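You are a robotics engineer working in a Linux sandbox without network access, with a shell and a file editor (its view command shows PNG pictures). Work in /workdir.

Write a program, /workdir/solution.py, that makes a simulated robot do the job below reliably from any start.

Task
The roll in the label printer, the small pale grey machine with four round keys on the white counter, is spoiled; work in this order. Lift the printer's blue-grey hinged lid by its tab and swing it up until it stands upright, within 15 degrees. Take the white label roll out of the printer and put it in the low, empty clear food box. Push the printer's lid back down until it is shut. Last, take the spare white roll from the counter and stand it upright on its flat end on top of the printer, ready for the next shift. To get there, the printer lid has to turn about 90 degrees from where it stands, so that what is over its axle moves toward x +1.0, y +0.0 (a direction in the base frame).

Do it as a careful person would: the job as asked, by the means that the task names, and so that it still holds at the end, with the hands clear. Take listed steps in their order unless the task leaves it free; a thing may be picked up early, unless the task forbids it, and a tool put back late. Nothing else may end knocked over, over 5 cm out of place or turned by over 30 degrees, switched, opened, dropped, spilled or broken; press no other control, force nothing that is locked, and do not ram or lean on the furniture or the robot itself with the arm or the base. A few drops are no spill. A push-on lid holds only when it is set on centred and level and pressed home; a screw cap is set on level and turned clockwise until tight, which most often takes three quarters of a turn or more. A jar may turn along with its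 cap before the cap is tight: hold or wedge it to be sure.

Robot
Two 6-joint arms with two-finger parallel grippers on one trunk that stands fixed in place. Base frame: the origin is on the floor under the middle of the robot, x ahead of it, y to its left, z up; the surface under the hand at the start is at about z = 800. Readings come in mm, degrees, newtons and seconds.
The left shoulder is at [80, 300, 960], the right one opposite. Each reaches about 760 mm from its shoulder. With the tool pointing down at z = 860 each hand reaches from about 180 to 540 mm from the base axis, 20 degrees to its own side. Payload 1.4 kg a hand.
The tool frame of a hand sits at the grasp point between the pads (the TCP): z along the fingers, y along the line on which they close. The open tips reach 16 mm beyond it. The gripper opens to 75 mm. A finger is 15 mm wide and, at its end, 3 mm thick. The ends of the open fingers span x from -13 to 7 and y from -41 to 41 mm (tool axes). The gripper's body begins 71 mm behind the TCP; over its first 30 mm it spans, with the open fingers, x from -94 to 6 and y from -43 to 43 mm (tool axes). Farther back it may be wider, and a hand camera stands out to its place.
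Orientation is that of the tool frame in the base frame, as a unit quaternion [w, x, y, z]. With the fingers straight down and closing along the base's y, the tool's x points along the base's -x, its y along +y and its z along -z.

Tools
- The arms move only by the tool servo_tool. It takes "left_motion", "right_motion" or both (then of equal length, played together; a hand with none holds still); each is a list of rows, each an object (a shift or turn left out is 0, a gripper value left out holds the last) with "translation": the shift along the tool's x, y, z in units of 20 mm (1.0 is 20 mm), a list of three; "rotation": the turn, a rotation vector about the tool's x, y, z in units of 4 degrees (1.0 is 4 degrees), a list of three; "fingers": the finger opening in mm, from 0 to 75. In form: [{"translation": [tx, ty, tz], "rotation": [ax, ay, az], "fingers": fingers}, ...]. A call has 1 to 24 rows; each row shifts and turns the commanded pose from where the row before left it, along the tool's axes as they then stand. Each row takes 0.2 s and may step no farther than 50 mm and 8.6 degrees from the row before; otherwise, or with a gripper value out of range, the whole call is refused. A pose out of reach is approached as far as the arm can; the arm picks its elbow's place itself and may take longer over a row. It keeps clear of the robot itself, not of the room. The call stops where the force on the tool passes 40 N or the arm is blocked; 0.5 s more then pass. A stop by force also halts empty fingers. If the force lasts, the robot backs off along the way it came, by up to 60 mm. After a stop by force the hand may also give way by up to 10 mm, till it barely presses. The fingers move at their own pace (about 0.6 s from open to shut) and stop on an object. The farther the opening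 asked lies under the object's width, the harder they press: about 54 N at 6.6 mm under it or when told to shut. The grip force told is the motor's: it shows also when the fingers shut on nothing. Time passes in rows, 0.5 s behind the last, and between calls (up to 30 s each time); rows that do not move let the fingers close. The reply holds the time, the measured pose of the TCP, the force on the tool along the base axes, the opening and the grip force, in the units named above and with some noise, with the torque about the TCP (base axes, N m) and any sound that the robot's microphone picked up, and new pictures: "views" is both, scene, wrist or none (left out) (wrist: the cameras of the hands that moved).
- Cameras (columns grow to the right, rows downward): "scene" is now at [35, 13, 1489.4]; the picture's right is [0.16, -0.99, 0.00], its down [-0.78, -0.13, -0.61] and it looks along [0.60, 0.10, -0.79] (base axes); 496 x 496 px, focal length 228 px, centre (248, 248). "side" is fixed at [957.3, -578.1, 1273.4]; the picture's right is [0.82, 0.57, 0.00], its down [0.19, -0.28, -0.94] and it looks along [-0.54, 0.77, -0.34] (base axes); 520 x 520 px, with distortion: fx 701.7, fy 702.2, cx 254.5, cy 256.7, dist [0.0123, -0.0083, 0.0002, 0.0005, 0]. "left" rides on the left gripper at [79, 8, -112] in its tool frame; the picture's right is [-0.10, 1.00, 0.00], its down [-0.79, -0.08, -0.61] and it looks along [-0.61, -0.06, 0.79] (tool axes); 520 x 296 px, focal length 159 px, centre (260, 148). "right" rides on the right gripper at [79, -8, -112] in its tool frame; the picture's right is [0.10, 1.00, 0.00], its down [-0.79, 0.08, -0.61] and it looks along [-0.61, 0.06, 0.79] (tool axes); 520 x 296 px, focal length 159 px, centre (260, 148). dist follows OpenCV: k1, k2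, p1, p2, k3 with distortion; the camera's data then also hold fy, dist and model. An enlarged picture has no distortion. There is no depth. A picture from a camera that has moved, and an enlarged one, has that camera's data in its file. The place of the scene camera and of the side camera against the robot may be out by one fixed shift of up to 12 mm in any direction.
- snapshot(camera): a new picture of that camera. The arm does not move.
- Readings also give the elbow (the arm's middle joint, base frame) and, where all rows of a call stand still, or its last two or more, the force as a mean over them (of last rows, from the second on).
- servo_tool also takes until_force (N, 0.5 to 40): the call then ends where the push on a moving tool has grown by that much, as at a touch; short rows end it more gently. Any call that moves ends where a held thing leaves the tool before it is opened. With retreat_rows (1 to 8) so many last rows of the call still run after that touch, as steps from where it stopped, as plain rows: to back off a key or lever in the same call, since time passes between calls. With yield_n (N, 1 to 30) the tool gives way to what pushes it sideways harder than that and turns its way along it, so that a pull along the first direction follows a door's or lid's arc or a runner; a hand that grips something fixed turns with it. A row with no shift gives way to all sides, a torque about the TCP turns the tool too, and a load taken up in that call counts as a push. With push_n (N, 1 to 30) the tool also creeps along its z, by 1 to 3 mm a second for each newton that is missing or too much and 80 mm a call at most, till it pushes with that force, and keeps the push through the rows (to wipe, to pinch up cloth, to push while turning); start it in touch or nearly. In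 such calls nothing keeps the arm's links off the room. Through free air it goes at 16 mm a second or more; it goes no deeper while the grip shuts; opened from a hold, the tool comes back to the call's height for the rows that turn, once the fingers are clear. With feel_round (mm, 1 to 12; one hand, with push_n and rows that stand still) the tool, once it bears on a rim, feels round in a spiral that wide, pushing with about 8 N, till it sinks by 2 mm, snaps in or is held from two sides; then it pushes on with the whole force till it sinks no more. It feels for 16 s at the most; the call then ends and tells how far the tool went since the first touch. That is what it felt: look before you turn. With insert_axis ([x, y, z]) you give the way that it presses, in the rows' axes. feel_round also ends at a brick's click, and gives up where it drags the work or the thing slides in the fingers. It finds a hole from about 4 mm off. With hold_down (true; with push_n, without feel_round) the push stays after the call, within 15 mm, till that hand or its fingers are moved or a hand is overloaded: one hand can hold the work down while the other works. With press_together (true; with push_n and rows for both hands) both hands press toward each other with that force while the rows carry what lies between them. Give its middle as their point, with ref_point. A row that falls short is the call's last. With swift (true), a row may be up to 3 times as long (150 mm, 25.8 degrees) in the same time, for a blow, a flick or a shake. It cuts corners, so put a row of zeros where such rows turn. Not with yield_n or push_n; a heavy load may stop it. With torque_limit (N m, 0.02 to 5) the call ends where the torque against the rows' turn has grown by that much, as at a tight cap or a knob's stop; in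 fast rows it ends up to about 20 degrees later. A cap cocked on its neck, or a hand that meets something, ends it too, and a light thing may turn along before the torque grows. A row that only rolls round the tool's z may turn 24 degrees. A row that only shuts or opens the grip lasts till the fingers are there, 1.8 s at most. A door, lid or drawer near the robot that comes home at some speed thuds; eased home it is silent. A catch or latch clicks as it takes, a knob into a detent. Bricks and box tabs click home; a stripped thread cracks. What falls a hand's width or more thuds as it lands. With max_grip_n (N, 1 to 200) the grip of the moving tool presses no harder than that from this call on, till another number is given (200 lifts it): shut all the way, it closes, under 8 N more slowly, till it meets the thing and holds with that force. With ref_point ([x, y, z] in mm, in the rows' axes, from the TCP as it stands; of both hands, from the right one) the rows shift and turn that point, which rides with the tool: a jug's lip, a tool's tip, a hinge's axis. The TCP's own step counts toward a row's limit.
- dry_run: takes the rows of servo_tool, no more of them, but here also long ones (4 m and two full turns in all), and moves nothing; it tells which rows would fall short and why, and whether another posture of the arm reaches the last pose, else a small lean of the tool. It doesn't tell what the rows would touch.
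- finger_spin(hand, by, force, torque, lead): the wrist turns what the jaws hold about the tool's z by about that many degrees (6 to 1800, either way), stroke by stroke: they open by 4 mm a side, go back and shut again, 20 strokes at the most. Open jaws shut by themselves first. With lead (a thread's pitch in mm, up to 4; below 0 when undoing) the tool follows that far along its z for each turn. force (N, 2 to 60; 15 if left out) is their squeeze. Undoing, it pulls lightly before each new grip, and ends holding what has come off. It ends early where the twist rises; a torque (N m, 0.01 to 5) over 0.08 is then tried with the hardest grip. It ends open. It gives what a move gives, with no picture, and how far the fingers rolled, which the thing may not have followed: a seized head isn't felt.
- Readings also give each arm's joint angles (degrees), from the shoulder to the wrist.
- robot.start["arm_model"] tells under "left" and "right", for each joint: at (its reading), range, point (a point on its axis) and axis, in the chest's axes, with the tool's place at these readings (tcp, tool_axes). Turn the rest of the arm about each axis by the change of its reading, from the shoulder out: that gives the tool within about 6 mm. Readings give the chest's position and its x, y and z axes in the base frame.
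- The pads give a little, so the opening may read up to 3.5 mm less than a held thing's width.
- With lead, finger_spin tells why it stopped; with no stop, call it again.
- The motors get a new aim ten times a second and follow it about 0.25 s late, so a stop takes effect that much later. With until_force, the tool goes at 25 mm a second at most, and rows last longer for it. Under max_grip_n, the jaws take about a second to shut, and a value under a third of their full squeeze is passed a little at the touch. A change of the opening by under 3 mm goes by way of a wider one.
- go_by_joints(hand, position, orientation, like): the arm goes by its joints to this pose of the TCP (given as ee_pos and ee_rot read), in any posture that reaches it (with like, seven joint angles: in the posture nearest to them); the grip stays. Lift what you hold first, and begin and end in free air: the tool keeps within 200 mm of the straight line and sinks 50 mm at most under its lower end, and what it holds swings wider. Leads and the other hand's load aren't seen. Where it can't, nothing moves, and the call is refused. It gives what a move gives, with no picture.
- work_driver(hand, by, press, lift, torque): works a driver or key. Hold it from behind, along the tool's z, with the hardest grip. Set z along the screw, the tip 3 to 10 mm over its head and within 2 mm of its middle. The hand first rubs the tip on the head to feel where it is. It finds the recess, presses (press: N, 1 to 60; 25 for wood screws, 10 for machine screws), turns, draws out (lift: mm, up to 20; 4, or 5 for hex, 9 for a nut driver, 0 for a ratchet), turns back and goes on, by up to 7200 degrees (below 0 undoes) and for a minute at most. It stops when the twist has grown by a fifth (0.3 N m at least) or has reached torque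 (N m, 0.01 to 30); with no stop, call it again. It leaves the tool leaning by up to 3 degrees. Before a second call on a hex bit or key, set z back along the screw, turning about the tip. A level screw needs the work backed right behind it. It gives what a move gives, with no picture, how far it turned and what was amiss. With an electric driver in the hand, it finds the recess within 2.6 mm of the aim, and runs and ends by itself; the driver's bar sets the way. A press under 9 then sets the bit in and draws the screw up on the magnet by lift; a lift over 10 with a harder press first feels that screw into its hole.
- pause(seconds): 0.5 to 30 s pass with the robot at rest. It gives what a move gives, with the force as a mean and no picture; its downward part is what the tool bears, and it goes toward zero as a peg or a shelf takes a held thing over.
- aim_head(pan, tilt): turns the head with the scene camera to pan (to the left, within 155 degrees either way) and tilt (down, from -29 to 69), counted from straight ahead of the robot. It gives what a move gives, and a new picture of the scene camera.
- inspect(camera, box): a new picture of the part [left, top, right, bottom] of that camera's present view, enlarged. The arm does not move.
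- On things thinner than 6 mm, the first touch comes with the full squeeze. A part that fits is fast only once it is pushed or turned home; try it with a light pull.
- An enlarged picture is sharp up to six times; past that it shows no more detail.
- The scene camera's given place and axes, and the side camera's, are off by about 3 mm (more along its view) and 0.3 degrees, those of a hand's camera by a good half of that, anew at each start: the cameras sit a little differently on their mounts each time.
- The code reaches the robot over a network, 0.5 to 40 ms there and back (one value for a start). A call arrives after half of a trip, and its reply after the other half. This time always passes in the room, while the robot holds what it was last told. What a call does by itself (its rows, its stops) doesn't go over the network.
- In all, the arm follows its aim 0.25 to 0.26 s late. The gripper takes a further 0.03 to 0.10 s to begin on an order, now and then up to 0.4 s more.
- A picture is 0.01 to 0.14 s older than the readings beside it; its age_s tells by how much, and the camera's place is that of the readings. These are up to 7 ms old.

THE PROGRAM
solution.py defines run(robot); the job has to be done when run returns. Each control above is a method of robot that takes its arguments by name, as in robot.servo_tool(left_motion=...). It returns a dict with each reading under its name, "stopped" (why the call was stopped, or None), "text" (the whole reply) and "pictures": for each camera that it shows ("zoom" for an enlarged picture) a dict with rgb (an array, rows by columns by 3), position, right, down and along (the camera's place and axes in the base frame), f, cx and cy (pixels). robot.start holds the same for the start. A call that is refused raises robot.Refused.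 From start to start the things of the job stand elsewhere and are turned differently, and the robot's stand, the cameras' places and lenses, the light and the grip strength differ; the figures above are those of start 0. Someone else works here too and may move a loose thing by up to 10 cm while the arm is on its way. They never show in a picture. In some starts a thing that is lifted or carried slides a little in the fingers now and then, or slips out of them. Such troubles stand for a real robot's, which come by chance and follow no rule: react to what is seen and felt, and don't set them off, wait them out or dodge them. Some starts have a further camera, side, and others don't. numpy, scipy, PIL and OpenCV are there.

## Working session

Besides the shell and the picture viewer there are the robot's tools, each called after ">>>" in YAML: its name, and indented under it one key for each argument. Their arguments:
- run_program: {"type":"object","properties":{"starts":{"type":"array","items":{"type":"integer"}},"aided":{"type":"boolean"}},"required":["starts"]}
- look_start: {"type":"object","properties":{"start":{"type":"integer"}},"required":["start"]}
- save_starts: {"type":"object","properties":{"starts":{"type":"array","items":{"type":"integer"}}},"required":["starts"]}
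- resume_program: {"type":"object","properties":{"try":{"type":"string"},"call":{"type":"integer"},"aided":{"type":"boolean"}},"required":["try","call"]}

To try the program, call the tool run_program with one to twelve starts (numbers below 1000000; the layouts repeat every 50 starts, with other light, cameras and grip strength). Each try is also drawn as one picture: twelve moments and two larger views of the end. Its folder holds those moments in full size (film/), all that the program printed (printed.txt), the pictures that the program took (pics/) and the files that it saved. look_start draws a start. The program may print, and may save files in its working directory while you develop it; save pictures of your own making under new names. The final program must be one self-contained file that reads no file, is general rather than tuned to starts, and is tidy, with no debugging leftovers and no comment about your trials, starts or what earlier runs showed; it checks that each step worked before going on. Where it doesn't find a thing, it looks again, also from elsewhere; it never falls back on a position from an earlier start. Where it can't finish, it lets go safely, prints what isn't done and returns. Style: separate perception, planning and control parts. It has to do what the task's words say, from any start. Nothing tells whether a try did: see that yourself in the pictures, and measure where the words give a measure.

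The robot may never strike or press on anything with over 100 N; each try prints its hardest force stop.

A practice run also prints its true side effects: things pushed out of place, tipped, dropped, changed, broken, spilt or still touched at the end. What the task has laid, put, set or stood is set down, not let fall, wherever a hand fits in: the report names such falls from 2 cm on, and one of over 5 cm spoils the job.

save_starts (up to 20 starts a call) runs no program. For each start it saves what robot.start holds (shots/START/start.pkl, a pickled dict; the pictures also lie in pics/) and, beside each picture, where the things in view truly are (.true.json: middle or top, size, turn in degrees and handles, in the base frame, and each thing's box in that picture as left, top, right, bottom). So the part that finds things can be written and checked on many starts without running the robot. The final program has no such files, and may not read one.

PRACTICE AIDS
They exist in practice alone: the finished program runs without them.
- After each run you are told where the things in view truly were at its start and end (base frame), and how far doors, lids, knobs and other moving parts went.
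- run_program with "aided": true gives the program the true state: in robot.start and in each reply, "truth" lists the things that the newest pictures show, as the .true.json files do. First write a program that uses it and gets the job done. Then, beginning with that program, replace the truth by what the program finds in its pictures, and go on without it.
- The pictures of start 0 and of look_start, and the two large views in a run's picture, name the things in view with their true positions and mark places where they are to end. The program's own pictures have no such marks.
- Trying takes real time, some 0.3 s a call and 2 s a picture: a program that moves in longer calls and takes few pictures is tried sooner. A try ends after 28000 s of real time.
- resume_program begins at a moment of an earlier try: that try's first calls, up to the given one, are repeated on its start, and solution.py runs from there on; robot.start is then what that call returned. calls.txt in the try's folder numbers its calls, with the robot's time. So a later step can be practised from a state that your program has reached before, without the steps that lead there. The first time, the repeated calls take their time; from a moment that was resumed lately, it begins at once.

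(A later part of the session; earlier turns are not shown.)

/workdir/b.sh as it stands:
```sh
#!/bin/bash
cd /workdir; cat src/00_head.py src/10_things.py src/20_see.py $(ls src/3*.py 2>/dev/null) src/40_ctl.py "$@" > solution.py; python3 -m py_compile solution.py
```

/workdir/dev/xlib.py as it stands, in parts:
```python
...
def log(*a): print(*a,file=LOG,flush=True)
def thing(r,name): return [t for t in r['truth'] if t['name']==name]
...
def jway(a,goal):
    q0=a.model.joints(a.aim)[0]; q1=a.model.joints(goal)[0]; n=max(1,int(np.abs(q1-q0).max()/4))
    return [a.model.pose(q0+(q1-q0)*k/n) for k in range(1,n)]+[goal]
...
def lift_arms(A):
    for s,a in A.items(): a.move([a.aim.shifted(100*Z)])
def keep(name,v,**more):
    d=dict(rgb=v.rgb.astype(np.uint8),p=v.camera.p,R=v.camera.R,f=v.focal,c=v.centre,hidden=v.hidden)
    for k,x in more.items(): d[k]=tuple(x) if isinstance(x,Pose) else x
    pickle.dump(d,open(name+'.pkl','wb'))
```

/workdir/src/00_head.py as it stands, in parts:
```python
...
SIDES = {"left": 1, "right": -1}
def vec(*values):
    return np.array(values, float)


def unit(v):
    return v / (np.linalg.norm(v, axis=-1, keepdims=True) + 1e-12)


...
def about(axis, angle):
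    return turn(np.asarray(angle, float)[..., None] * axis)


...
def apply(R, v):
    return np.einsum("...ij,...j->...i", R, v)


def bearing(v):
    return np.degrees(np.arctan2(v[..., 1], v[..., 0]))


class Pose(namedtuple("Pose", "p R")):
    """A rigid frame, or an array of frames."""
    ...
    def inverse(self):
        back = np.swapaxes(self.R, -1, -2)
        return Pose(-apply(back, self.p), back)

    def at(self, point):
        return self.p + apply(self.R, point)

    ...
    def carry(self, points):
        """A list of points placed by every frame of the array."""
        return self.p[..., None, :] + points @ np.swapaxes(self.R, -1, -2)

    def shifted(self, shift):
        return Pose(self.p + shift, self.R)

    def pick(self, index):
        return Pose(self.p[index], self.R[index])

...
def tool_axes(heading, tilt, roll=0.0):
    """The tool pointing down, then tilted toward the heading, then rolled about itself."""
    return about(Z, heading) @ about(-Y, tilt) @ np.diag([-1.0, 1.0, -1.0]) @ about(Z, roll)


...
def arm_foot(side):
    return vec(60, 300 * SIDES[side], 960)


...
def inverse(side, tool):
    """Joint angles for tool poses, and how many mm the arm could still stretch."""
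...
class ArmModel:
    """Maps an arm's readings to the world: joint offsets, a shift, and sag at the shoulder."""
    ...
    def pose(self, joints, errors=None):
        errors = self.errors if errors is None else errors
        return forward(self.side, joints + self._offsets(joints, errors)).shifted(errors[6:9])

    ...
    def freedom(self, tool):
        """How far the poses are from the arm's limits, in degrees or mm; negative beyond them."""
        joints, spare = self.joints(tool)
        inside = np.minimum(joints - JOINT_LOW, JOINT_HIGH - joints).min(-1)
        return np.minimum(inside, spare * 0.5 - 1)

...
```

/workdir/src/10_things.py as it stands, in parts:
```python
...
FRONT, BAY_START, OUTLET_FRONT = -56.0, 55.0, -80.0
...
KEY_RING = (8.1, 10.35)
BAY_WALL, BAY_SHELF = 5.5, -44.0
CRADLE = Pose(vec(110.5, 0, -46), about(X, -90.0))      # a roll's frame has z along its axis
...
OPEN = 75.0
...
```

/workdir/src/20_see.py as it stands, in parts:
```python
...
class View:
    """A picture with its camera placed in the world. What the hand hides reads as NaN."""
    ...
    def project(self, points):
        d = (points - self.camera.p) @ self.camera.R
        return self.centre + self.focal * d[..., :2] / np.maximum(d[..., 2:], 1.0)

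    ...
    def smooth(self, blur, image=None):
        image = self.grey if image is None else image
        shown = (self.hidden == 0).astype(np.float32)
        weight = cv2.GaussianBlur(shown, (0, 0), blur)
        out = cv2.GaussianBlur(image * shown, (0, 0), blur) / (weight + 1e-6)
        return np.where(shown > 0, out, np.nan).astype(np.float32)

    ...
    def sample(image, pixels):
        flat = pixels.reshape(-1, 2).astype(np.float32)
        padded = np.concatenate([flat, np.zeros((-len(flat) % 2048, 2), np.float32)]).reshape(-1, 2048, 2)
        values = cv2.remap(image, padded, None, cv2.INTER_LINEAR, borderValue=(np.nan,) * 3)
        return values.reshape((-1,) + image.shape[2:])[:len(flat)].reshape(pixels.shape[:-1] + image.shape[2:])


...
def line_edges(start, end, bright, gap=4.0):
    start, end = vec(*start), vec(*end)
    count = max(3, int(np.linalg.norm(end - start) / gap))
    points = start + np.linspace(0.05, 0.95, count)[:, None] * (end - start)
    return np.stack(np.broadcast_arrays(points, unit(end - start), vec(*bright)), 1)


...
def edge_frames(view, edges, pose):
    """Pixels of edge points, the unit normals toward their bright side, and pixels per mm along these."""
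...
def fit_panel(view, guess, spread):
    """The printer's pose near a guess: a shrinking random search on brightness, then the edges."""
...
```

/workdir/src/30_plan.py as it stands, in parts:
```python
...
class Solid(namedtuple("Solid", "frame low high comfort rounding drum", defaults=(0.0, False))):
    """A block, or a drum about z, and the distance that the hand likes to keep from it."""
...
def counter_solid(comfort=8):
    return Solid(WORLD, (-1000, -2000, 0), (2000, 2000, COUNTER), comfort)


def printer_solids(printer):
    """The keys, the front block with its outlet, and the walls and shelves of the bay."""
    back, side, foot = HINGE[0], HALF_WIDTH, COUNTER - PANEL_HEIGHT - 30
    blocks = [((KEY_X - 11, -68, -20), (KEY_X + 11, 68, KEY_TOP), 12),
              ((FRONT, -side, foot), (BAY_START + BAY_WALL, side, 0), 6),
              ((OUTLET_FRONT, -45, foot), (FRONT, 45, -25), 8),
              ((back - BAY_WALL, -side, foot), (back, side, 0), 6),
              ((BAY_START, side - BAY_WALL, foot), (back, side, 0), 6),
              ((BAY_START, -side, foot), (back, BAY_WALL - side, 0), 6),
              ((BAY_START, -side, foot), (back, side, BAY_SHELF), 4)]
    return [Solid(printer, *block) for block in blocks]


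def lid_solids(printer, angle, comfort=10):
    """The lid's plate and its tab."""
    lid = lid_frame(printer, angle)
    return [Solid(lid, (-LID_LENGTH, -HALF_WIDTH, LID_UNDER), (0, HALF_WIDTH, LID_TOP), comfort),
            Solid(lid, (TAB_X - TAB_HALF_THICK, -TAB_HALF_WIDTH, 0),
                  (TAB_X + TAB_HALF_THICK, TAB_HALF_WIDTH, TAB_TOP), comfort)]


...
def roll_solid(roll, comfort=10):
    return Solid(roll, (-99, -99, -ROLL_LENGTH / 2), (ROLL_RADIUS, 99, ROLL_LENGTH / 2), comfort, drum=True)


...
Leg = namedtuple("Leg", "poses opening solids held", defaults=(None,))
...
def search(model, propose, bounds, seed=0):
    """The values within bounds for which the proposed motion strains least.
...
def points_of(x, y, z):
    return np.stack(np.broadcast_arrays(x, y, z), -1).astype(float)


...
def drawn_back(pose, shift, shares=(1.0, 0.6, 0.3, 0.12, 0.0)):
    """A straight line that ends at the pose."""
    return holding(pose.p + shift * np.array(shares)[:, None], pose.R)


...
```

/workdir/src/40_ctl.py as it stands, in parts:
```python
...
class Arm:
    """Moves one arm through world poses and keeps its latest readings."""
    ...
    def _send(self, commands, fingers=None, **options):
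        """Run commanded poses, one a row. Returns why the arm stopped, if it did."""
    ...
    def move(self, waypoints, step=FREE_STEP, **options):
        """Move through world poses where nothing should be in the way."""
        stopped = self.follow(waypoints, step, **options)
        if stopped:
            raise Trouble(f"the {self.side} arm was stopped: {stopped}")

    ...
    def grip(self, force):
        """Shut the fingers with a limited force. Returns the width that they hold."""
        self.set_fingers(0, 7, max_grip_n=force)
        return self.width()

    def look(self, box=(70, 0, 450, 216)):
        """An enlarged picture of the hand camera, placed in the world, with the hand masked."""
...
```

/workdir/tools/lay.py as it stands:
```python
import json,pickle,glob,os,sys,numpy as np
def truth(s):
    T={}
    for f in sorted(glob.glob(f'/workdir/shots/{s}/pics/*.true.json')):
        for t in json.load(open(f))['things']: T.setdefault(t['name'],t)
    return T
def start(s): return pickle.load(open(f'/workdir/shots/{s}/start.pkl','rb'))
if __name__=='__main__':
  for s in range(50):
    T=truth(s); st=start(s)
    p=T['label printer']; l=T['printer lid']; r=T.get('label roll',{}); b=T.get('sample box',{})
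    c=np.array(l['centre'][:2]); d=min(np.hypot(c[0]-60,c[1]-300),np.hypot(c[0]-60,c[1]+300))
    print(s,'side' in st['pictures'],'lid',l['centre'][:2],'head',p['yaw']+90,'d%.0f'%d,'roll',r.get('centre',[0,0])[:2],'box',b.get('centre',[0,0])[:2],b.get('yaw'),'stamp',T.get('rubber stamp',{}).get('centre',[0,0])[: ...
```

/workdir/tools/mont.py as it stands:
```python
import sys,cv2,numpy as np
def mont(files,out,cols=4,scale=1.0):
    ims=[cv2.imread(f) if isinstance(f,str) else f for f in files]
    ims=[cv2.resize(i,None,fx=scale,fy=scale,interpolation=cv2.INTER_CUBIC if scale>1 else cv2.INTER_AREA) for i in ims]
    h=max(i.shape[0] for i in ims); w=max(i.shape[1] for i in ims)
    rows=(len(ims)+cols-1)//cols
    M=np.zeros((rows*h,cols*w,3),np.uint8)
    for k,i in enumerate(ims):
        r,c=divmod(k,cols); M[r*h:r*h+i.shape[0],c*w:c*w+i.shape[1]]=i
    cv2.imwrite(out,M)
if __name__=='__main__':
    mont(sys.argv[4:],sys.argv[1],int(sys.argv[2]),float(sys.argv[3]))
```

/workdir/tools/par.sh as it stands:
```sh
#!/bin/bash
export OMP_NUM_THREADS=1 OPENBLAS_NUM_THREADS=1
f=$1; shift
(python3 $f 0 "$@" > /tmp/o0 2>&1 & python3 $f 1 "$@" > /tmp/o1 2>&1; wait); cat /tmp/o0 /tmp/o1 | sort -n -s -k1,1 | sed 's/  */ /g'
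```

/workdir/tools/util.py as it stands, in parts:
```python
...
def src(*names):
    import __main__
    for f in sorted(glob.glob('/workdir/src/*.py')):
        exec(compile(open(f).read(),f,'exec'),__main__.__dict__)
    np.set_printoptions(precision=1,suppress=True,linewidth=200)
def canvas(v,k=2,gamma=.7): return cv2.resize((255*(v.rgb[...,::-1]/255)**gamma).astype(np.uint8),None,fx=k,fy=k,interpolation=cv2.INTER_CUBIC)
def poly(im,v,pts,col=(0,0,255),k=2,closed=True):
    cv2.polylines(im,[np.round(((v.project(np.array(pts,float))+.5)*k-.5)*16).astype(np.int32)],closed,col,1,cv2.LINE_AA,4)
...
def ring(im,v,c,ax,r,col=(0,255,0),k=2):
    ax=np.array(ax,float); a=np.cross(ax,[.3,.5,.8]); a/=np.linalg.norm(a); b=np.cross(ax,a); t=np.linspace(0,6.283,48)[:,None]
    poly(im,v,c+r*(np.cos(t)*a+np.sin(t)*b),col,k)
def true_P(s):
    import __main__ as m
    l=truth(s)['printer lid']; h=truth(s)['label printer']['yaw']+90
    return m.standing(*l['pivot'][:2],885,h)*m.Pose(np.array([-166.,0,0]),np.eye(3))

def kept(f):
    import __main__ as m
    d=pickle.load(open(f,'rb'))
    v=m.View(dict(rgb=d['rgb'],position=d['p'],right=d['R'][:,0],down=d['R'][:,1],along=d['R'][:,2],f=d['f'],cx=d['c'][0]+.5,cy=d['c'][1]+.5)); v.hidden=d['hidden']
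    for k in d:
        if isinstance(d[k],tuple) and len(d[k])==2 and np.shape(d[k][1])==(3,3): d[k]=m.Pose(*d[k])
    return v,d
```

View /workdir/view/a.png

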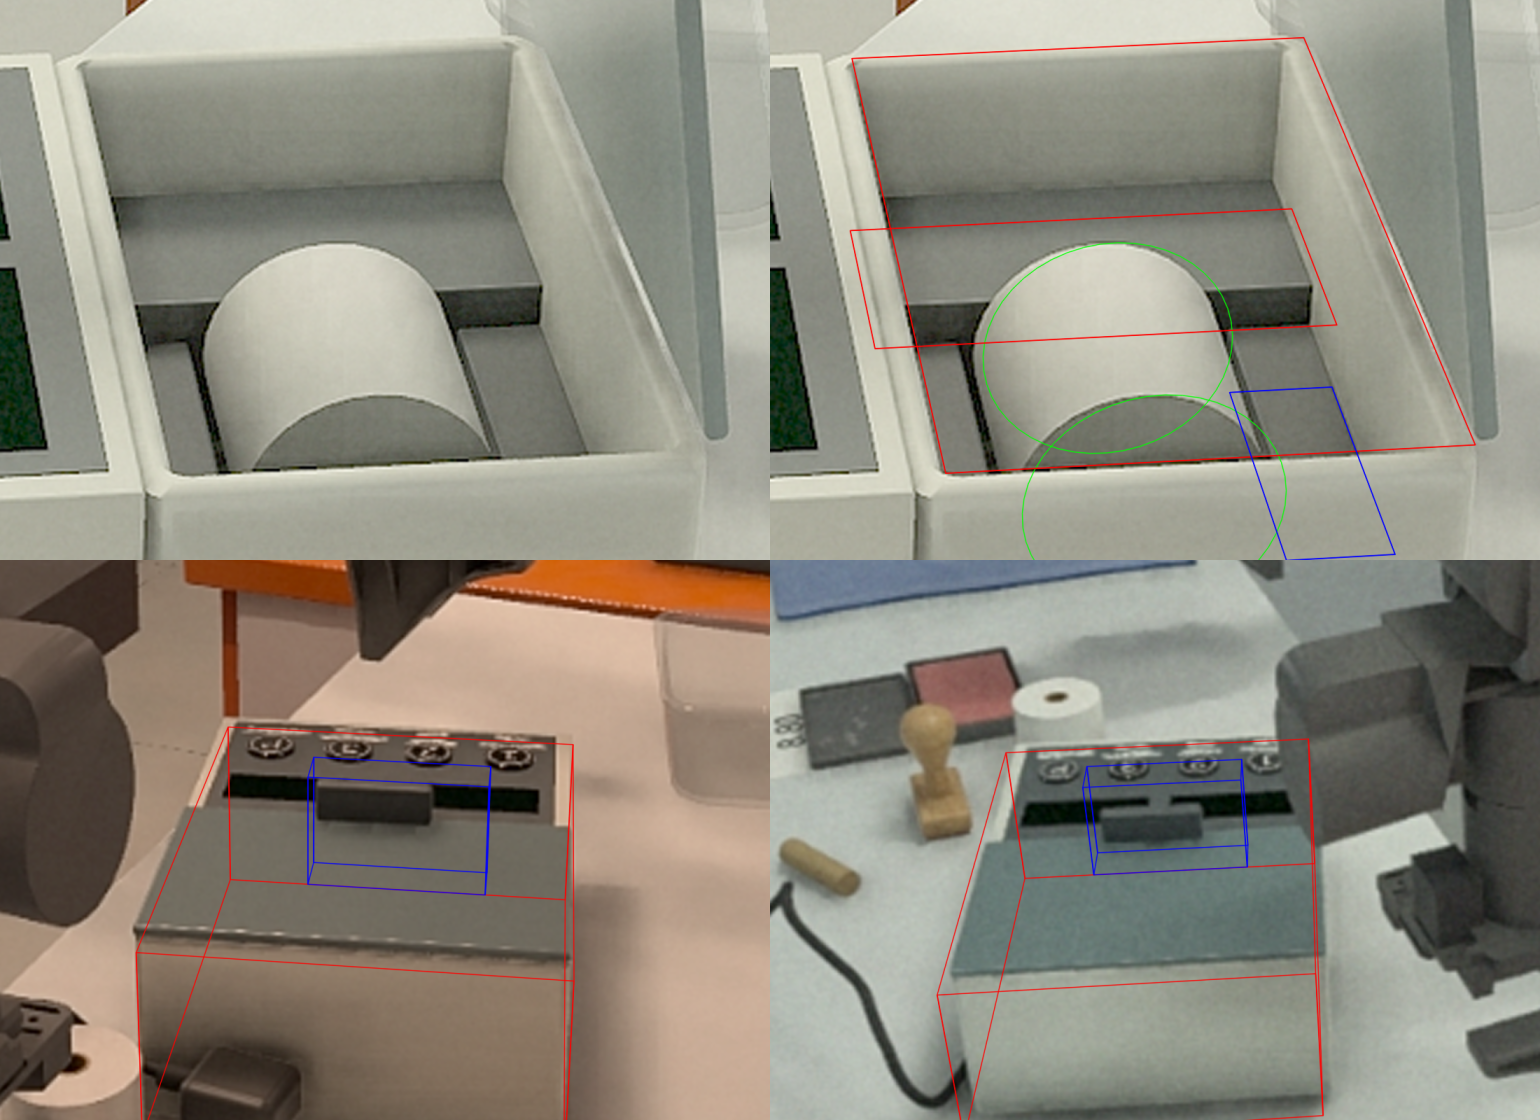

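```bash
cd /workdir; cat > /tmp/m.py <<'E'
exec(open('/workdir/tools/util.py').read()); src()
np.set_printoptions(precision=2)
ims=[]
for k in range(4):
    v,d=kept(f'runs/010_start46/v{k}.pkl'); P=fit_panel(v,d['P'],(4,4,3,1,1,1)).pose
    img=v.smooth(.6)
    def scan(name,mk,vals):
        sc=[]
        for z in vals:
            E=mk(z); px,n,_=edge_frames(v,E,P); sc.append(np.nanmean(v.sample(img,px+.7*n)-v.sample(img,px-.7*n)))
        i=np.nanargmax(sc) if np.isfinite(sc).any() else 0; return '%s %.1f (%.0f)'%(name,vals[i],sc[i])
    zs=np.arange(-56,-25,.5)
    print(k,scan('sideL',lambda z:line_edges((135,80,z),(158,80,z),Z),zs),scan('sideR',lambda z:line_edges((135,-80,z),(158,-80,z),Z),zs),
      scan('backL',lambda z:line_edges((161,36,z),(161,76,z),Z),zs),scan('backR',lambda z:line_edges((161,-36,z),(161,-76,z),Z),zs),scan('backM',lambda z:line_edges((161,-25,z),(161,25,z),Z),np.arange(-66,-35,.5)),
      scan('frontrim',lambda x:line_edges((x,36,0),(x,76,0),-X),np.arange(55,70,.5)), scan('backrim',lambda x:line_edges((x,-30,0),(x,30,0),X),np.arange(154,165,.5)),scan('siderim',lambda y:line_edges((70,y,0),(140,y,0),Y),np.arange(74,84,.5)),scan('siderim',lambda y:line_edges((70,-y,0),(140,-y,0),-Y),np.arange(74,84,.5)))
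    K=5; im=canvas(v,K,.6)
    for y in (-29,29): ring(im,v,P.at(vec(110.5,y,-46)),P.R[:,1],27,k=K)
    for sg in (1,-1): poly(im,v,P.carry(np.array([(61,sg*32,-38),(161,sg*32,-38),(161,sg*80,-38),(61,sg*80,-38)],float)),k=K)
    u=(v.project(P.at(vec(130,0,-30)))*K).astype(int)
    if k in (1,3): ims.append(im[u[1]-300:u[1]+300,u[0]-600:u[0]+600])
mont(ims,'view/a.png',1,.8)
E
python3 /tmp/m.py 2>/dev/null
```

```text
0 sideL -40.5 (15) sideR -40.0 (25) backL -39.0 (23) backR -39.0 (32) backM -49.0 (21) frontrim 60.0 (55) backrim 161.5 (20) siderim 80.0 (34) siderim 78.5 (19)
1 sideL -42.0 (14) sideR -40.5 (18) backL -41.0 (23) backR -41.5 (31) backM -51.5 (19) frontrim 59.5 (54) backrim 160.0 (28) siderim 79.0 (28) siderim 78.0 (19)
2 sideL -25.5 (2) sideR -38.0 (11) backL -39.5 (14) backR -40.0 (27) backM -50.0 (20) frontrim 59.5 (46) backrim 159.5 (15) siderim 79.5 (41) siderim 76.0 (22)
3 sideL -56.0 (nan) sideR -45.0 (22) backL -43.0 (21) backR -43.5 (29) backM -53.5 (17) frontrim 59.5 (47) backrim 159.0 (20) siderim 77.5 (24) siderim 78.0 (23)
```

View /workdir/view/a.png

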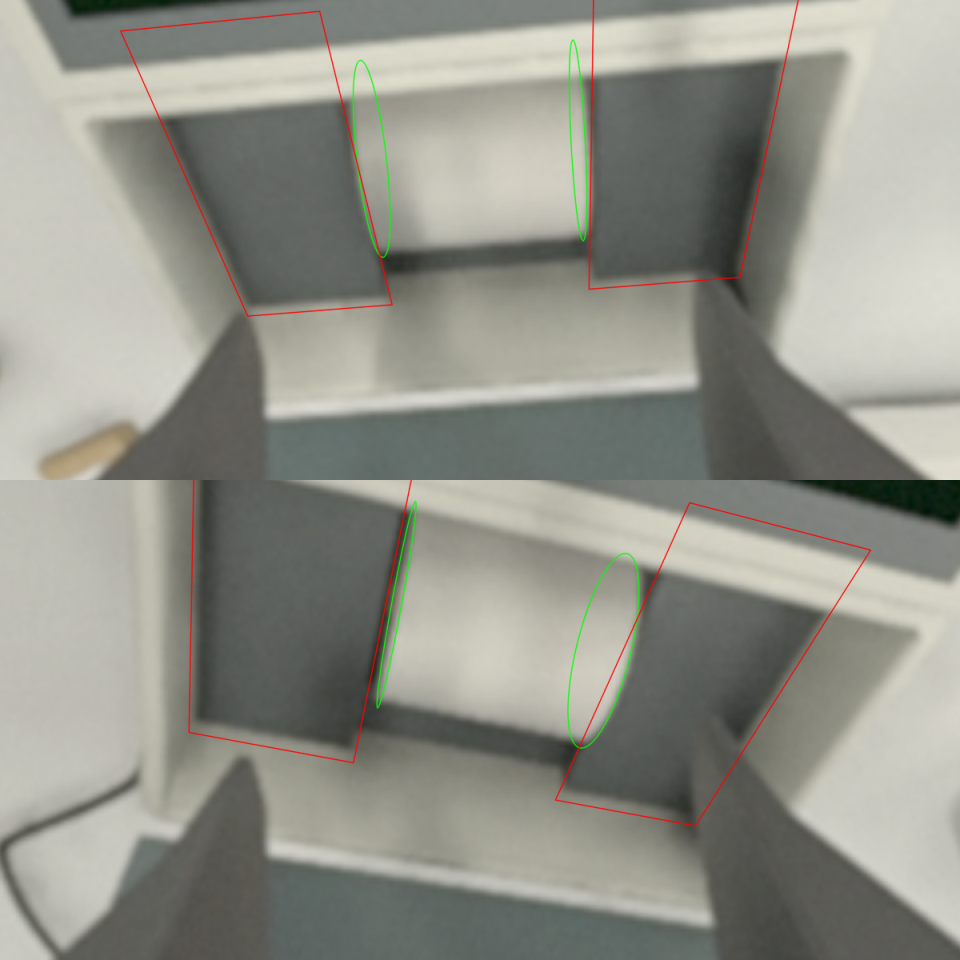

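```bash
cd /workdir; python3 - <<'E'
p='src/10_things.py'; s=open(p).read()
s=s.replace("BAY_WALL, BAY_SHELF = 5.5, -44.0","BAY_FRONT, BAY_BACK, BAY_SIDE = 60.0, 160.0, 79.0\nBAY_FLOOR, SHELF_TOP, SHELF_EDGE = -50.0, -39.5, 31.5      # a shelf lies at each end of the roll")
open(p,'w').write(s)
p='src/30_plan.py'; s=open(p).read()
a=s.index("              ((FRONT, -side, foot)"); b=s.index("    return [Solid(printer, *block)")
s=s[:a]+'''              ((FRONT, -side, foot), (BAY_FRONT, side, 0), 6),
              ((OUTLET_FRONT, -45, foot), (FRONT, 45, -25), 8),
              ((BAY_BACK, -side, foot), (back, side, 0), 6),
              ((BAY_START, BAY_SIDE, foot), (back, side, 0), 6),
              ((BAY_START, -side, foot), (back, -BAY_SIDE, 0), 6),
              ((BAY_START, SHELF_EDGE, foot), (back, side, SHELF_TOP), 3),
              ((BAY_START, -side, foot), (back, -SHELF_EDGE, SHELF_TOP), 3),
              ((BAY_START, -side, foot), (back, side, BAY_FLOOR), 3)]
'''+s[b:]
open(p,'w').write(s)
E
cat > src/31_rolls.py <<'E'
# ---- The rolls ----

Hold = namedtuple("Hold", "roll opening poorness")      # the roll's frame in the tool


def end_grip(depth, forward, skew, twist):
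    """A roll held by its flat ends."""
    roll = Pose(points_of(forward, 0, depth), about(X, skew) @ about(Z, twist) @ about(X, -90.0))
    return Hold(roll, OPEN, (depth / 38) ** 4 + (forward / 25) ** 2 + (skew / 18) ** 2 + (twist / 18) ** 2)


def side_grip(lean, along, depth, opening):
    """A roll held across its diameter, with its axis leaning away from the fingers."""
    axes = about(Y, lean)
    roll = Pose(vec(-3, 0, 0) + along[..., None] * axes[..., 2] + depth[..., None] * Z, axes)
    return Hold(roll, opening, (along / 40) ** 2 + (np.maximum(depth, 0) / 25) ** 2 + ((OPEN - opening) / 30) ** 2)


GRIPS = {end_grip: [(2, 29), (-8, 8), (-12, 12), (-12, 12)], side_grip: [(-70, 90), (-16, 16), (-4, 14), (62, OPEN)]}


def pick_leg(roll, hold, flip, spin, slant, around):
    """The way down to a roll, which is also the way up with it."""
    tool = roll * Pose(np.zeros(3), about(X, 180.0 * (flip > 0)) @ about(Z, spin)) * hold.roll.inverse()
    back = unit(Z - slant[..., None] * tool.R[..., 2])
    return Leg(drawn_back(tool, 65 * back), hold.opening, around + [roll_solid(roll, 7)])


def plan_pick(model, roll, grip, around):
    def propose(flip, spin, slant, *values):
        hold = grip(*values)
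        return [pick_leg(roll, hold, flip, spin, slant, around)], [], hold.poorness

    return search(model, propose, [(-1, 1), (-180, 180), (0, 2)] + GRIPS[grip])
E
cat > /tmp/t3.py <<'E'
exec(open('/workdir/tools/util.py').read()); src()
import time
def plan_drag(model,P,lim,rot):
    def propose(r,a,turned,flip,spin,slant,*values):
        hold=end_grip(*values)
        c=P.at(vec(43,0,0)); Q=Pose(c+apply(about(Z,a),X)*r[...,None],P.R@about(Z,turned))*Pose(vec(-43,0,0),np.eye(3))
        return [pick_leg(Q*CRADLE,hold,flip,spin,slant,[counter_solid()]+printer_solids(Q)+lid_solids(Q,90.))],[],hold.poorness+(r/110)**2+(turned/70)**2
    return search(model,propose,[(0,lim),(90,270),(-rot,rot),(-1,1),(-180,180),(0,2)]+GRIPS[end_grip])
for s in [1,2,6,7,10,13,15,17,19,30,32,33,36,43,47,14][int(sys.argv[1])::2]:
    P=true_P(s); out=[]; M={k:ArmModel(k) for k in SIDES}
    A=[counter_solid()]+printer_solids(P)+lid_solids(P,90.)
    for k in SIDES:
        for g in GRIPS:
            p=plan_pick(M[k],P*CRADLE,g,A); T=p.legs[0].pick(-1)
            if p.strain<1.3: out.append('%s %s %s t%.0f st %.2f c %.2f'%(k[0],g.__name__[0],np.round(p.values[3:]).astype(int),np.degrees(np.arccos(-T.R[2,2])),p.strain,p.cost))
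    for lim,rot in ((42,.01),(42,24),(120,60)):
        p=plan_drag(M['left'],P,lim,rot); out.append('DRAG %s %s st %.2f'%(np.round(p.values[:3]).astype(int),np.round(p.values[6:]).astype(int),p.strain))
    print(s,' | '.join(out),flush=True)
E
tools/par.sh /tmp/t3.py
```

```text
1 l e [29 8 12 2] t41 st 0.91 c 2.83 | DRAG [ 42 146 0] [27 6 4 3] st 0.32 | DRAG [ 39 161 13] [29 2 5 3] st 0.39 | DRAG [ 58 165 1] [29 7 3 -1] st 0.08
2 l e [29 6 -5 0] t39 st 0.23 c 0.54 | r e [26 5 0 0] t31 st 0.13 c 0.27 | DRAG [ 25 148 0] [25 8 -2 -1] st 0.12 | DRAG [ 22 139 -8] [27 5 -1 -1] st 0.01 | DRAG [ 28 147 -7] [27 7 -2 -1] st 0.00
6 r e [29 7 12 4] t40 st 1.07 c 4.38 | DRAG [ 37 152 0] [29 8 1 0] st 0.19 | DRAG [ 38 151 -24] [28 8 2 -4] st 0.20 | DRAG [ 76 165 -9] [26 6 -2 -1] st 0.05
7 l e [28 -5 10 12] t10 st 0.99 c 2.89 | l s [-70 -11 13 66] t20 st 1.10 c 3.28 | r e [24 7 0 -1] t31 st 0.09 c 0.26 | r s [-65 2 14 69] t25 st 1.14 c 3.66 | DRAG [ 11 196 0] [29 -8 11 12] st 1.03 | DRAG [ 33 121 -19] [29 5 -4 3] st 0.16 | DRAG [ 45 111 -24] [25 7 -2 0] st 0.23
10 r e [26 4 0 0] t30 st 0.06 c 0.26 | DRAG [ 41 107 0] [ 29 6 -12 -4] st 1.13 | DRAG [ 42 136 -19] [29 6 -9 -3] st 1.04 | DRAG [ 90 117 -24] [29 5 -4 -3] st 0.08
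13 DRAG [ 42 154 0] [29 6 -2 -6] st 1.18 | DRAG [ 37 166 24] [ 29 4 -12 -10] st 1.20 | DRAG [ 84 162 7] [28 5 2 1] st 0.07
14 l e [27 8 -3 2] t37 st 0.17 c 0.45 | r e [27 5 2 2] t38 st 0.27 c 0.43 | DRAG [ 18 158 0] [26 7 -3 -3] st 0.06 | DRAG [ 20 172 -2] [27 5 -1 -2] st 0.06 | DRAG [ 37 123 -3] [26 5 -1 -1] st 0.10
15 l e [29 6 -8 -1] t40 st 0.77 c 1.74 | r e [29 6 9 6] t40 st 0.75 c 2.01 | DRAG [ 31 143 0] [28 5 -2 0] st 0.22 | DRAG [ 23 140 -16] [28 6 -1 -1] st 0.18 | DRAG [ 55 107 -8] [29 3 1 2] st 0.13
17 r e [29 7 7 1] t39 st 0.39 c 0.90 | DRAG [ 40 149 0] [ 29 5 -11 -7] st 0.86 | DRAG [ 42 146 -17] [27 8 -5 0] st 0.94 | DRAG [ 78 142 -9] [29 2 0 0] st 0.12
19 l e [29 4 3 3] t38 st 0.14 c 0.44 | r e [29 8 9 2] t38 st 0.28 c 0.84 | r s [-67 -7 14 69] t23 st 1.13 c 3.45 | DRAG [ 15 136 0] [27 5 0 1] st 0.05 | DRAG [ 28 168 -6] [27 5 1 1] st 0.07 | DRAG [ 41 151 14] [26 5 0 0] st 0.09
30 l e [29 7 -5 -1] t39 st 0.27 c 0.58 | r e [26 6 0 0] t33 st 0.02 c 0.26 | DRAG [ 33 159 0] [28 2 -1 0] st 0.11 | DRAG [ 16 134 -14] [27 6 -2 -1] st 0.09 | DRAG [ 35 146 -14] [26 7 0 3] st 0.13
32 l e [29 -3 12 2] t12 st 1.19 c 4.55 | l s [-70 2 14 63] t20 st 1.11 c 3.40 | DRAG [ 42 150 0] [29 2 -9 -8] st 0.43 | DRAG [ 42 120 -22] [29 5 -3 -1] st 0.17 | DRAG [ 51 150 -23] [28 6 -2 -1] st 0.00
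33 r e [29 6 10 5] t39 st 0.58 c 1.42 | DRAG [ 39 150 0] [29 7 -6 -1] st 0.94 | DRAG [ 41 147 -22] [29 5 1 8] st 1.10 | DRAG [ 75 162 -3] [28 5 -1 0] st 0.19
36 r e [25 7 0 0] t31 st 0.00 c 0.26 | r s [-70 -5 14 68] t20 st 1.12 c 3.33 | DRAG [ 0 245 0] [ 29 -8 -10 -1] st 1.51 | DRAG [ 8 143 0] [29 -7 0 0] st 1.55 | DRAG [105 139 -45] [28 8 -4 1] st 0.15
43 l e [29 5 -5 -2] t38 st 0.21 c 0.51 | r e [25 6 1 1] t33 st 0.05 c 0.27 | DRAG [ 25 149 0] [27 5 -1 -1] st 0.16 | DRAG [ 19 171 -8] [28 4 -2 -2] st 0.03 | DRAG [ 26 177 -24] [27 4 -1 -2] st 0.03
47 DRAG [ 42 155 0] [29 8 -6 -3] st 0.31 | DRAG [ 40 153 -10] [29 6 -3 3] st 0.36 | DRAG [ 74 126 -7] [27 8 0 0] st 0.09
```

```bash
cd /workdir; cat > dev/e7.py <<'E'
def run(robot):
    A={s:Arm(robot,s) for s in SIDES}; lift_arms(A)
    for s,a in A.items(): a.move(jway(a,Pose(vec(240,450*SIDES[s],1000),tool_axes(40*SIDES[s],10))))
    r=robot.snapshot(camera='scene'); v=View(r['pictures']['scene']); keep('scene',v,truth=r['truth'])
    for k,y in enumerate((280,0,-280)):
        u,w=v.project(vec(520,y,800)); z=robot.inspect(camera='scene',box=[int(u-v.focal*.3),int(w-v.focal*.3),int(u+v.focal*.3),int(w+v.focal*.3)]); keep('zoom%d'%k,View(z['pictures']['zoom']),truth=r['truth'])
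    c=vec(*thing(r,'label roll')[0]['centre']); b=vec(*thing(r,'sample box')[0]['centre'])
    for s,p,name in (('right',c,'roll'),('left',b,'box')):
        a=A[s]; h=bearing(p-arm_foot(s))
        for k,(dh,t,up) in enumerate(((0,45,90),(20,30,130))):
            T=Pose(p+up*Z-apply(about(Z,h+dh),X)*50,tool_axes(h+dh,t))
            if a.model.freedom(T)<2: continue
            a.move(jway(a,T)); keep('%s%d'%(name,k),a.look(),truth=r['truth'],tool=a.pose())
    a=A['left']; a._send([a.command.shifted(X*40*k) for k in range(1,12)]); log(a.reply['text'])
E
./b.sh dev/xlib.py dev/e7.py
```

```text
(no output)
```

>>> run_program:
  starts: [63,71,82]
  aided: true

```text
start 63: the program ran to its end; ended at 24 s after 21 calls; force stops 0; side effects: none; picture: runs/011_start63/film.png
truly, at the start (base frame, mm): printer lid middle [690.0, 7.0, 889.0], turned to -0.0 degrees (shut 0.0, open 105.0); sample box middle [552.0, 287.0, 830.0], turned 169.0 degrees; label roll middle [546.0, -273.0, 829.0], turned -44.0 degrees; label printer middle [630.0, 32.0, 842.0], turned -112.0 degrees; biscuit price key middle [596.0, 106.0, 887.0], slid to -0.0 (shut 0.0, open 2.0); rusk price key middle [582.0, 71.0, 887.0], slid to -0.0 (shut 0.0, open 2.0); sweets price key middle [568.0, 37.0, 887.0], slid to -0.0 (shut 0.0, open 2.0); print key middle [554.0, 2.0, 887.0], slid to -0.0 (shut 0.0, open 2.0); ink pad middle [750.0, -280.0, 808.0], turned -90.0 degrees; left counter drawer middle [670.0, 210.0, 645.0], slid to 0.0 (shut 0.0, open 380.0); rubber stamp middle [750.0, -140.0, 839.0], turned -90.0 degrees; right counter drawer middle [670.0, -470.0, 645.0], slid to 0.0 (shut 0.0, open 380.0); microfibre cloth middle [671.0, -631.0, 803.0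], its own corners [[505.0, -461.0, 803.0], [503.0, -785.0, 804.0], [826.0, -793.0, 803.0], [828.0, -470.0, 805.0]], 100% lying open; shop scale tare button middle [846.0, 310.0, 864.0], slid to -0.0 (shut 0.0, open 2.0)
truly, at the end (base frame, mm): printer lid middle [690.0, 7.0, 889.0], turned to -0.0 degrees (shut 0.0, open 105.0); sample box middle [552.0, 287.0, 830.0], turned 169.0 degrees; label roll middle [546.0, -273.0, 829.0], turned -44.0 degrees; label printer middle [630.0, 32.0, 842.0], turned -112.0 degrees; biscuit price key middle [596.0, 106.0, 887.0], slid to -0.0 (shut 0.0, open 2.0); rusk price key middle [582.0, 71.0, 887.0], slid to -0.0 (shut 0.0, open 2.0); sweets price key middle [568.0, 37.0, 887.0], slid to -0.0 (shut 0.0, open 2.0); shop scale tare button middle [846.0, 310.0, 864.0], slid to -0.0 (shut 0.0, open 2.0); print key middle [554.0, 2.0, 887.0], slid to -0.0 (shut 0.0, open 2.0); ink pad middle [750.0, -280.0, 808.0], turned -90.0 degrees; left counter drawer middle [670.0, 210.0, 645.0], slid to 0.0 (shut 0.0, open 380.0); rubber stamp middle [750.0, -140.0, 839.0], turned -90.0 degrees; old price card middle [847.0, -290.0, 800.0], turned -90.0 degrees; right counter drawer middle [670.0, -470.0, 645.0], slid to 0.0 (shut 0.0, open 380.0); shop scale middle [990.0, 370.0, 1010.0], turned -90.0 degrees; empty roll core middle [824.0, -95.0, 808.0], turned 30.0 degrees
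truly, parts that move: printer lid turns from 0 (shut) to 105 (open) degrees: -0 at the start, -0 to -0 on the way, -0 at the end; biscuit price key slides from 0 (shut) to 2 (open) mm: -0 at the start, -0 to -0 on the way, -0 at the end; rusk price key slides from 0 (shut) to 2 (open) mm: -0 at the start, -0 to -0 on the way, -0 at the end; sweets price key slides from 0 (shut) to 2 (open) mm: -0 at the start, -0 to -0 on the way, -0 at the end; print key slides from 0 (shut) to 2 (open) mm: -0 at the start, -0 to -0 on the way, -0 at the end; left counter drawer slides from 0 (shut) to 380 (open) mm: 0 at the start, 0 to 0 on the way, 0 at the end; right counter drawer slides from 0 (shut) to 380 (open) mm: 0 at the start, 0 to 0 on the way, 0 at the end; shop scale tare button slides from 0 (shut) to 2 (open) mm: -0 at the start, -0 to -0 on the way, -0 at the end

start 71: the program ran to its end; ended at 24 s after 21 calls; force stops 0; side effects: none; picture: runs/011_start71/film.png
truly, at the start (base frame, mm): printer lid middle [557.0, 30.0, 889.0], turned to -0.0 degrees (shut 0.0, open 105.0); sample box middle [407.0, 271.0, 830.0], turned 158.0 degrees; label roll middle [466.0, -128.0, 829.0], turned -4.0 degrees; label printer middle [493.0, 24.0, 842.0], turned -85.0 degrees; ink pad middle [600.0, -330.0, 808.0], turned -90.0 degrees; biscuit price key middle [428.0, 74.0, 887.0], slid to -0.0 (shut 0.0, open 2.0); rubber stamp middle [600.0, -190.0, 839.0], turned -90.0 degrees; rusk price key middle [432.0, 37.0, 887.0], slid to -0.0 (shut 0.0, open 2.0); print key middle [438.0, -38.0, 887.0], slid to -0.0 (shut 0.0, open 2.0); sweets price key middle [435.0, 0.0, 887.0], slid to -0.0 (shut 0.0, open 2.0); shop scale tare button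 middle [696.0, 260.0, 864.0], slid to -0.0 (shut 0.0, open 2.0); left counter drawer middle [520.0, 160.0, 645.0], slid to 0.0 (shut 0.0, open 380.0); old price card middle [697.0, -340.0, 800.0], turned -90.0 degrees; empty roll core middle [675.0, -145.0, 808.0], turned -150.0 degrees; right counter drawer middle [520.0, -520.0, 645.0], slid to 0.0 (shut 0.0, open 380.0); label printer cord middle [706.0, -94.0, 813.0]
truly, at the end (base frame, mm): printer lid middle [557.0, 30.0, 889.0], turned to -0.0 degrees (shut 0.0, open 105.0); sample box middle [407.0, 271.0, 830.0], turned 158.0 degrees; label roll middle [466.0, -128.0, 829.0], turned -4.0 degrees; label printer middle [493.0, 24.0, 842.0], turned -85.0 degrees; shop scale tare button middle [696.0, 260.0, 864.0], slid to -0.0 (shut 0.0, open 2.0); print key middle [438.0, -38.0, 887.0], slid to -0.0 (shut 0.0, open 2.0); sweets price key middle [435.0, 0.0, 887.0], slid to -0.0 (shut 0.0, open 2.0); rusk price key middle [432.0, 37.0, 887.0], slid to -0.0 (shut 0.0, open 2.0); rubber stamp middle [600.0, -190.0, 839.0], turned -90.0 degrees; biscuit price key middle [428.0, 74.0, 887.0], slid to -0.0 (shut 0.0, open 2.0); shop scale middle [840.0, 320.0, 1010.0], turned -90.0 degrees; ink pad middle [600.0, -330.0, 808.0], turned -90.0 degrees; empty roll core middle [675.0, -145.0, 808.0], turned -150.0 degrees; label printer cord middle [706.0, -94.0, 813.0]; old price card middle [697.0, -340.0, 800.0], turned -90.0 degrees; left counter drawer middle [520.0, 160.0, 645.0], slid to 0.0 (shut 0.0, open 380.0)
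truly, parts that move: printer lid turns from 0 (shut) to 105 (open) degrees: -0 at the start, -0 to -0 on the way, -0 at the end; biscuit price key slides from 0 (shut) to 2 (open) mm: -0 at the start, -0 to -0 on the way, -0 at the end; rusk price key slides from 0 (shut) to 2 (open) mm: -0 at the start, -0 to -0 on the way, -0 at the end; print key slides from 0 (shut) to 2 (open) mm: -0 at the start, -0 to -0 on the way, -0 at the end; sweets price key slides from 0 (shut) to 2 (open) mm: -0 at the start, -0 to -0 on the way, -0 at the end; shop scale tare button slides from 0 (shut) to 2 (open) mm: -0 at the start, -0 to -0 on the way, -0 at the end; left counter drawer slides from 0 (shut) to 380 (open) mm: 0 at the start, 0 to 0 on the way, 0 at the end; right counter drawer slides from 0 (shut) to 380 (open) mm: 0 at the start, 0 to 0 on the way, 0 at the end

start 82: the program ran to its end; ended at 26 s after 21 calls; force stops 0; side effects: none; picture: runs/011_start82/film.png
truly, at the start (base frame, mm): printer lid middle [574.0, 122.0, 889.0], turned to -0.0 degrees (shut 0.0, open 105.0); sample box middle [484.0, 358.0, 830.0], turned 154.0 degrees; label roll middle [570.0, -158.0, 829.0], turned 175.0 degrees; label printer middle [555.0, 60.0, 842.0], turned -17.0 degrees; ink pad middle [650.0, -280.0, 808.0], turned -90.0 degrees; biscuit price key middle [484.0, 19.0, 887.0], slid to -0.0 (shut 0.0, open 2.0); rubber stamp middle [650.0, -140.0, 839.0], turned -90.0 degrees; left counter drawer middle [570.0, 210.0, 645.0], slid to 0.0 (shut 0.0, open 380.0); rusk price key middle [520.0, 9.0, 887.0], slid to -0.0 (shut 0.0, open 2.0); sweets price key middle [556.0, -2.0, 887.0], slid to -0.0 (shut 0.0, open 2.0); right counter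 drawer middle [570.0, -470.0, 645.0], slid to 0.0 (shut 0.0, open 380.0); print key middle [592.0, -13.0, 887.0], slid to -0.0 (shut 0.0, open 2.0); shop scale tare button middle [746.0, 310.0, 864.0], slid to -0.0 (shut 0.0, open 2.0); old price card middle [747.0, -290.0, 800.0], turned -90.0 degrees; microfibre cloth middle [571.0, -631.0, 803.0], its own corners [[405.0, -461.0, 803.0], [403.0, -785.0, 804.0], [726.0, -793.0, 803.0], [728.0, -470.0, 805.0]], 100% lying open; empty roll core middle [725.0, -95.0, 808.0], turned -150.0 degrees
truly, at the end (base frame, mm): printer lid middle [574.0, 122.0, 889.0], turned to -0.0 degrees (shut 0.0, open 105.0); sample box middle [544.0, 311.0, 830.0], turned 154.0 degrees; label roll middle [570.0, -158.0, 829.0], turned 175.0 degrees; label printer middle [555.0, 60.0, 842.0], turned -17.0 degrees; shop scale tare button middle [746.0, 310.0, 864.0], slid to -0.0 (shut 0.0, open 2.0); rubber stamp middle [650.0, -140.0, 839.0], turned -90.0 degrees; print key middle [592.0, -13.0, 887.0], slid to -0.0 (shut 0.0, open 2.0); sweets price key middle [556.0, -2.0, 887.0], slid to -0.0 (shut 0.0, open 2.0); ink pad middle [650.0, -280.0, 808.0], turned -90.0 degrees; rusk price key middle [520.0, 9.0, 887.0], slid to -0.0 (shut 0.0, open 2.0); biscuit price key middle [484.0, 19.0, 887.0], slid to -0.0 (shut 0.0, open 2.0); empty roll core middle [725.0, -95.0, 808.0], turned -150.0 degrees; old price card middle [747.0, -290.0, 800.0], turned -90.0 degrees; label printer cord middle [737.0, 68.0, 846.0]; shop scale middle [890.0, 370.0, 1010.0], turned -90.0 degrees; left counter drawer middle [570.0, 210.0, 645.0], slid to 0.0 (shut 0.0, open 380.0)
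truly, parts that move: printer lid turns from 0 (shut) to 105 (open) degrees: -0 at the start, -0 to -0 on the way, -0 at the end; biscuit price key slides from 0 (shut) to 2 (open) mm: -0 at the start, -0 to -0 on the way, -0 at the end; left counter drawer slides from 0 (shut) to 380 (open) mm: 0 at the start, 0 to 0 on the way, 0 at the end; rusk price key slides from 0 (shut) to 2 (open) mm: -0 at the start, -0 to -0 on the way, -0 at the end; sweets price key slides from 0 (shut) to 2 (open) mm: -0 at the start, -0 to -0 on the way, -0 at the end; right counter drawer slides from 0 (shut) to 380 (open) mm: 0 at the start, 0 to 0 on the way, 0 at the end; print key slides from 0 (shut) to 2 (open) mm: -0 at the start, -0 to -0 on the way, -0 at the end; shop scale tare button slides from 0 (shut) to 2 (open) mm: -0 at the start, -0 to -0 on the way, -0 at the end
```

```bash
cd /workdir; cat runs/011_start63/log.txt | cut -c1-600 | head -12; cat > /tmp/m.py <<'E'
exec(open('/workdir/tools/util.py').read()); src()
ims=[];ims2=[]
for s in (63,71,82):
    for n in ('scene','zoom0','zoom1','zoom2'):
        v,d=kept(f'runs/011_start{s}/{n}.pkl'); ims.append(canvas(v,.9,1))
    for n in ('roll0','roll1','box0','box1'):
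        f=f'runs/011_start{s}/{n}.pkl'
        ims2.append(canvas(kept(f)[0],.9,1) if os.path.exists(f) else np.zeros((10,10,3),np.uint8))
mont(ims,'view/a.png',4,1);mont(ims2,'view/b.png',4,1)
E
python3 /tmp/m.py
```

```text
time_s: 24.4
left_ee_pos: [619.1, 266.5, 968.4]
left_ee_rot: [0.27, -0.157, 0.949, 0.038]
left_wrist_force: [-7.1, 0.6, -1.8]
left_torque: [0.03, -0.04, 0.01]
left_grip_width: 74.9
left_grasp_force: 0.1
left_joint angles: [5.3, 58.9, 0.0, 21.2, 70.3, 101.7, 21.0]
left_elbow: [305.1, 277.2, 1096.0]
left hand out of reach, approached as far as the arm can: row 3 (row 3: the arm can't take that pose from this posture; short by 7.0 mm and 0.0 degrees)
right_ee_pos: [498.9, -291.4, 964.1]
right_ee_rot: [0.26, -0.193, 0.945, 0.049]
```

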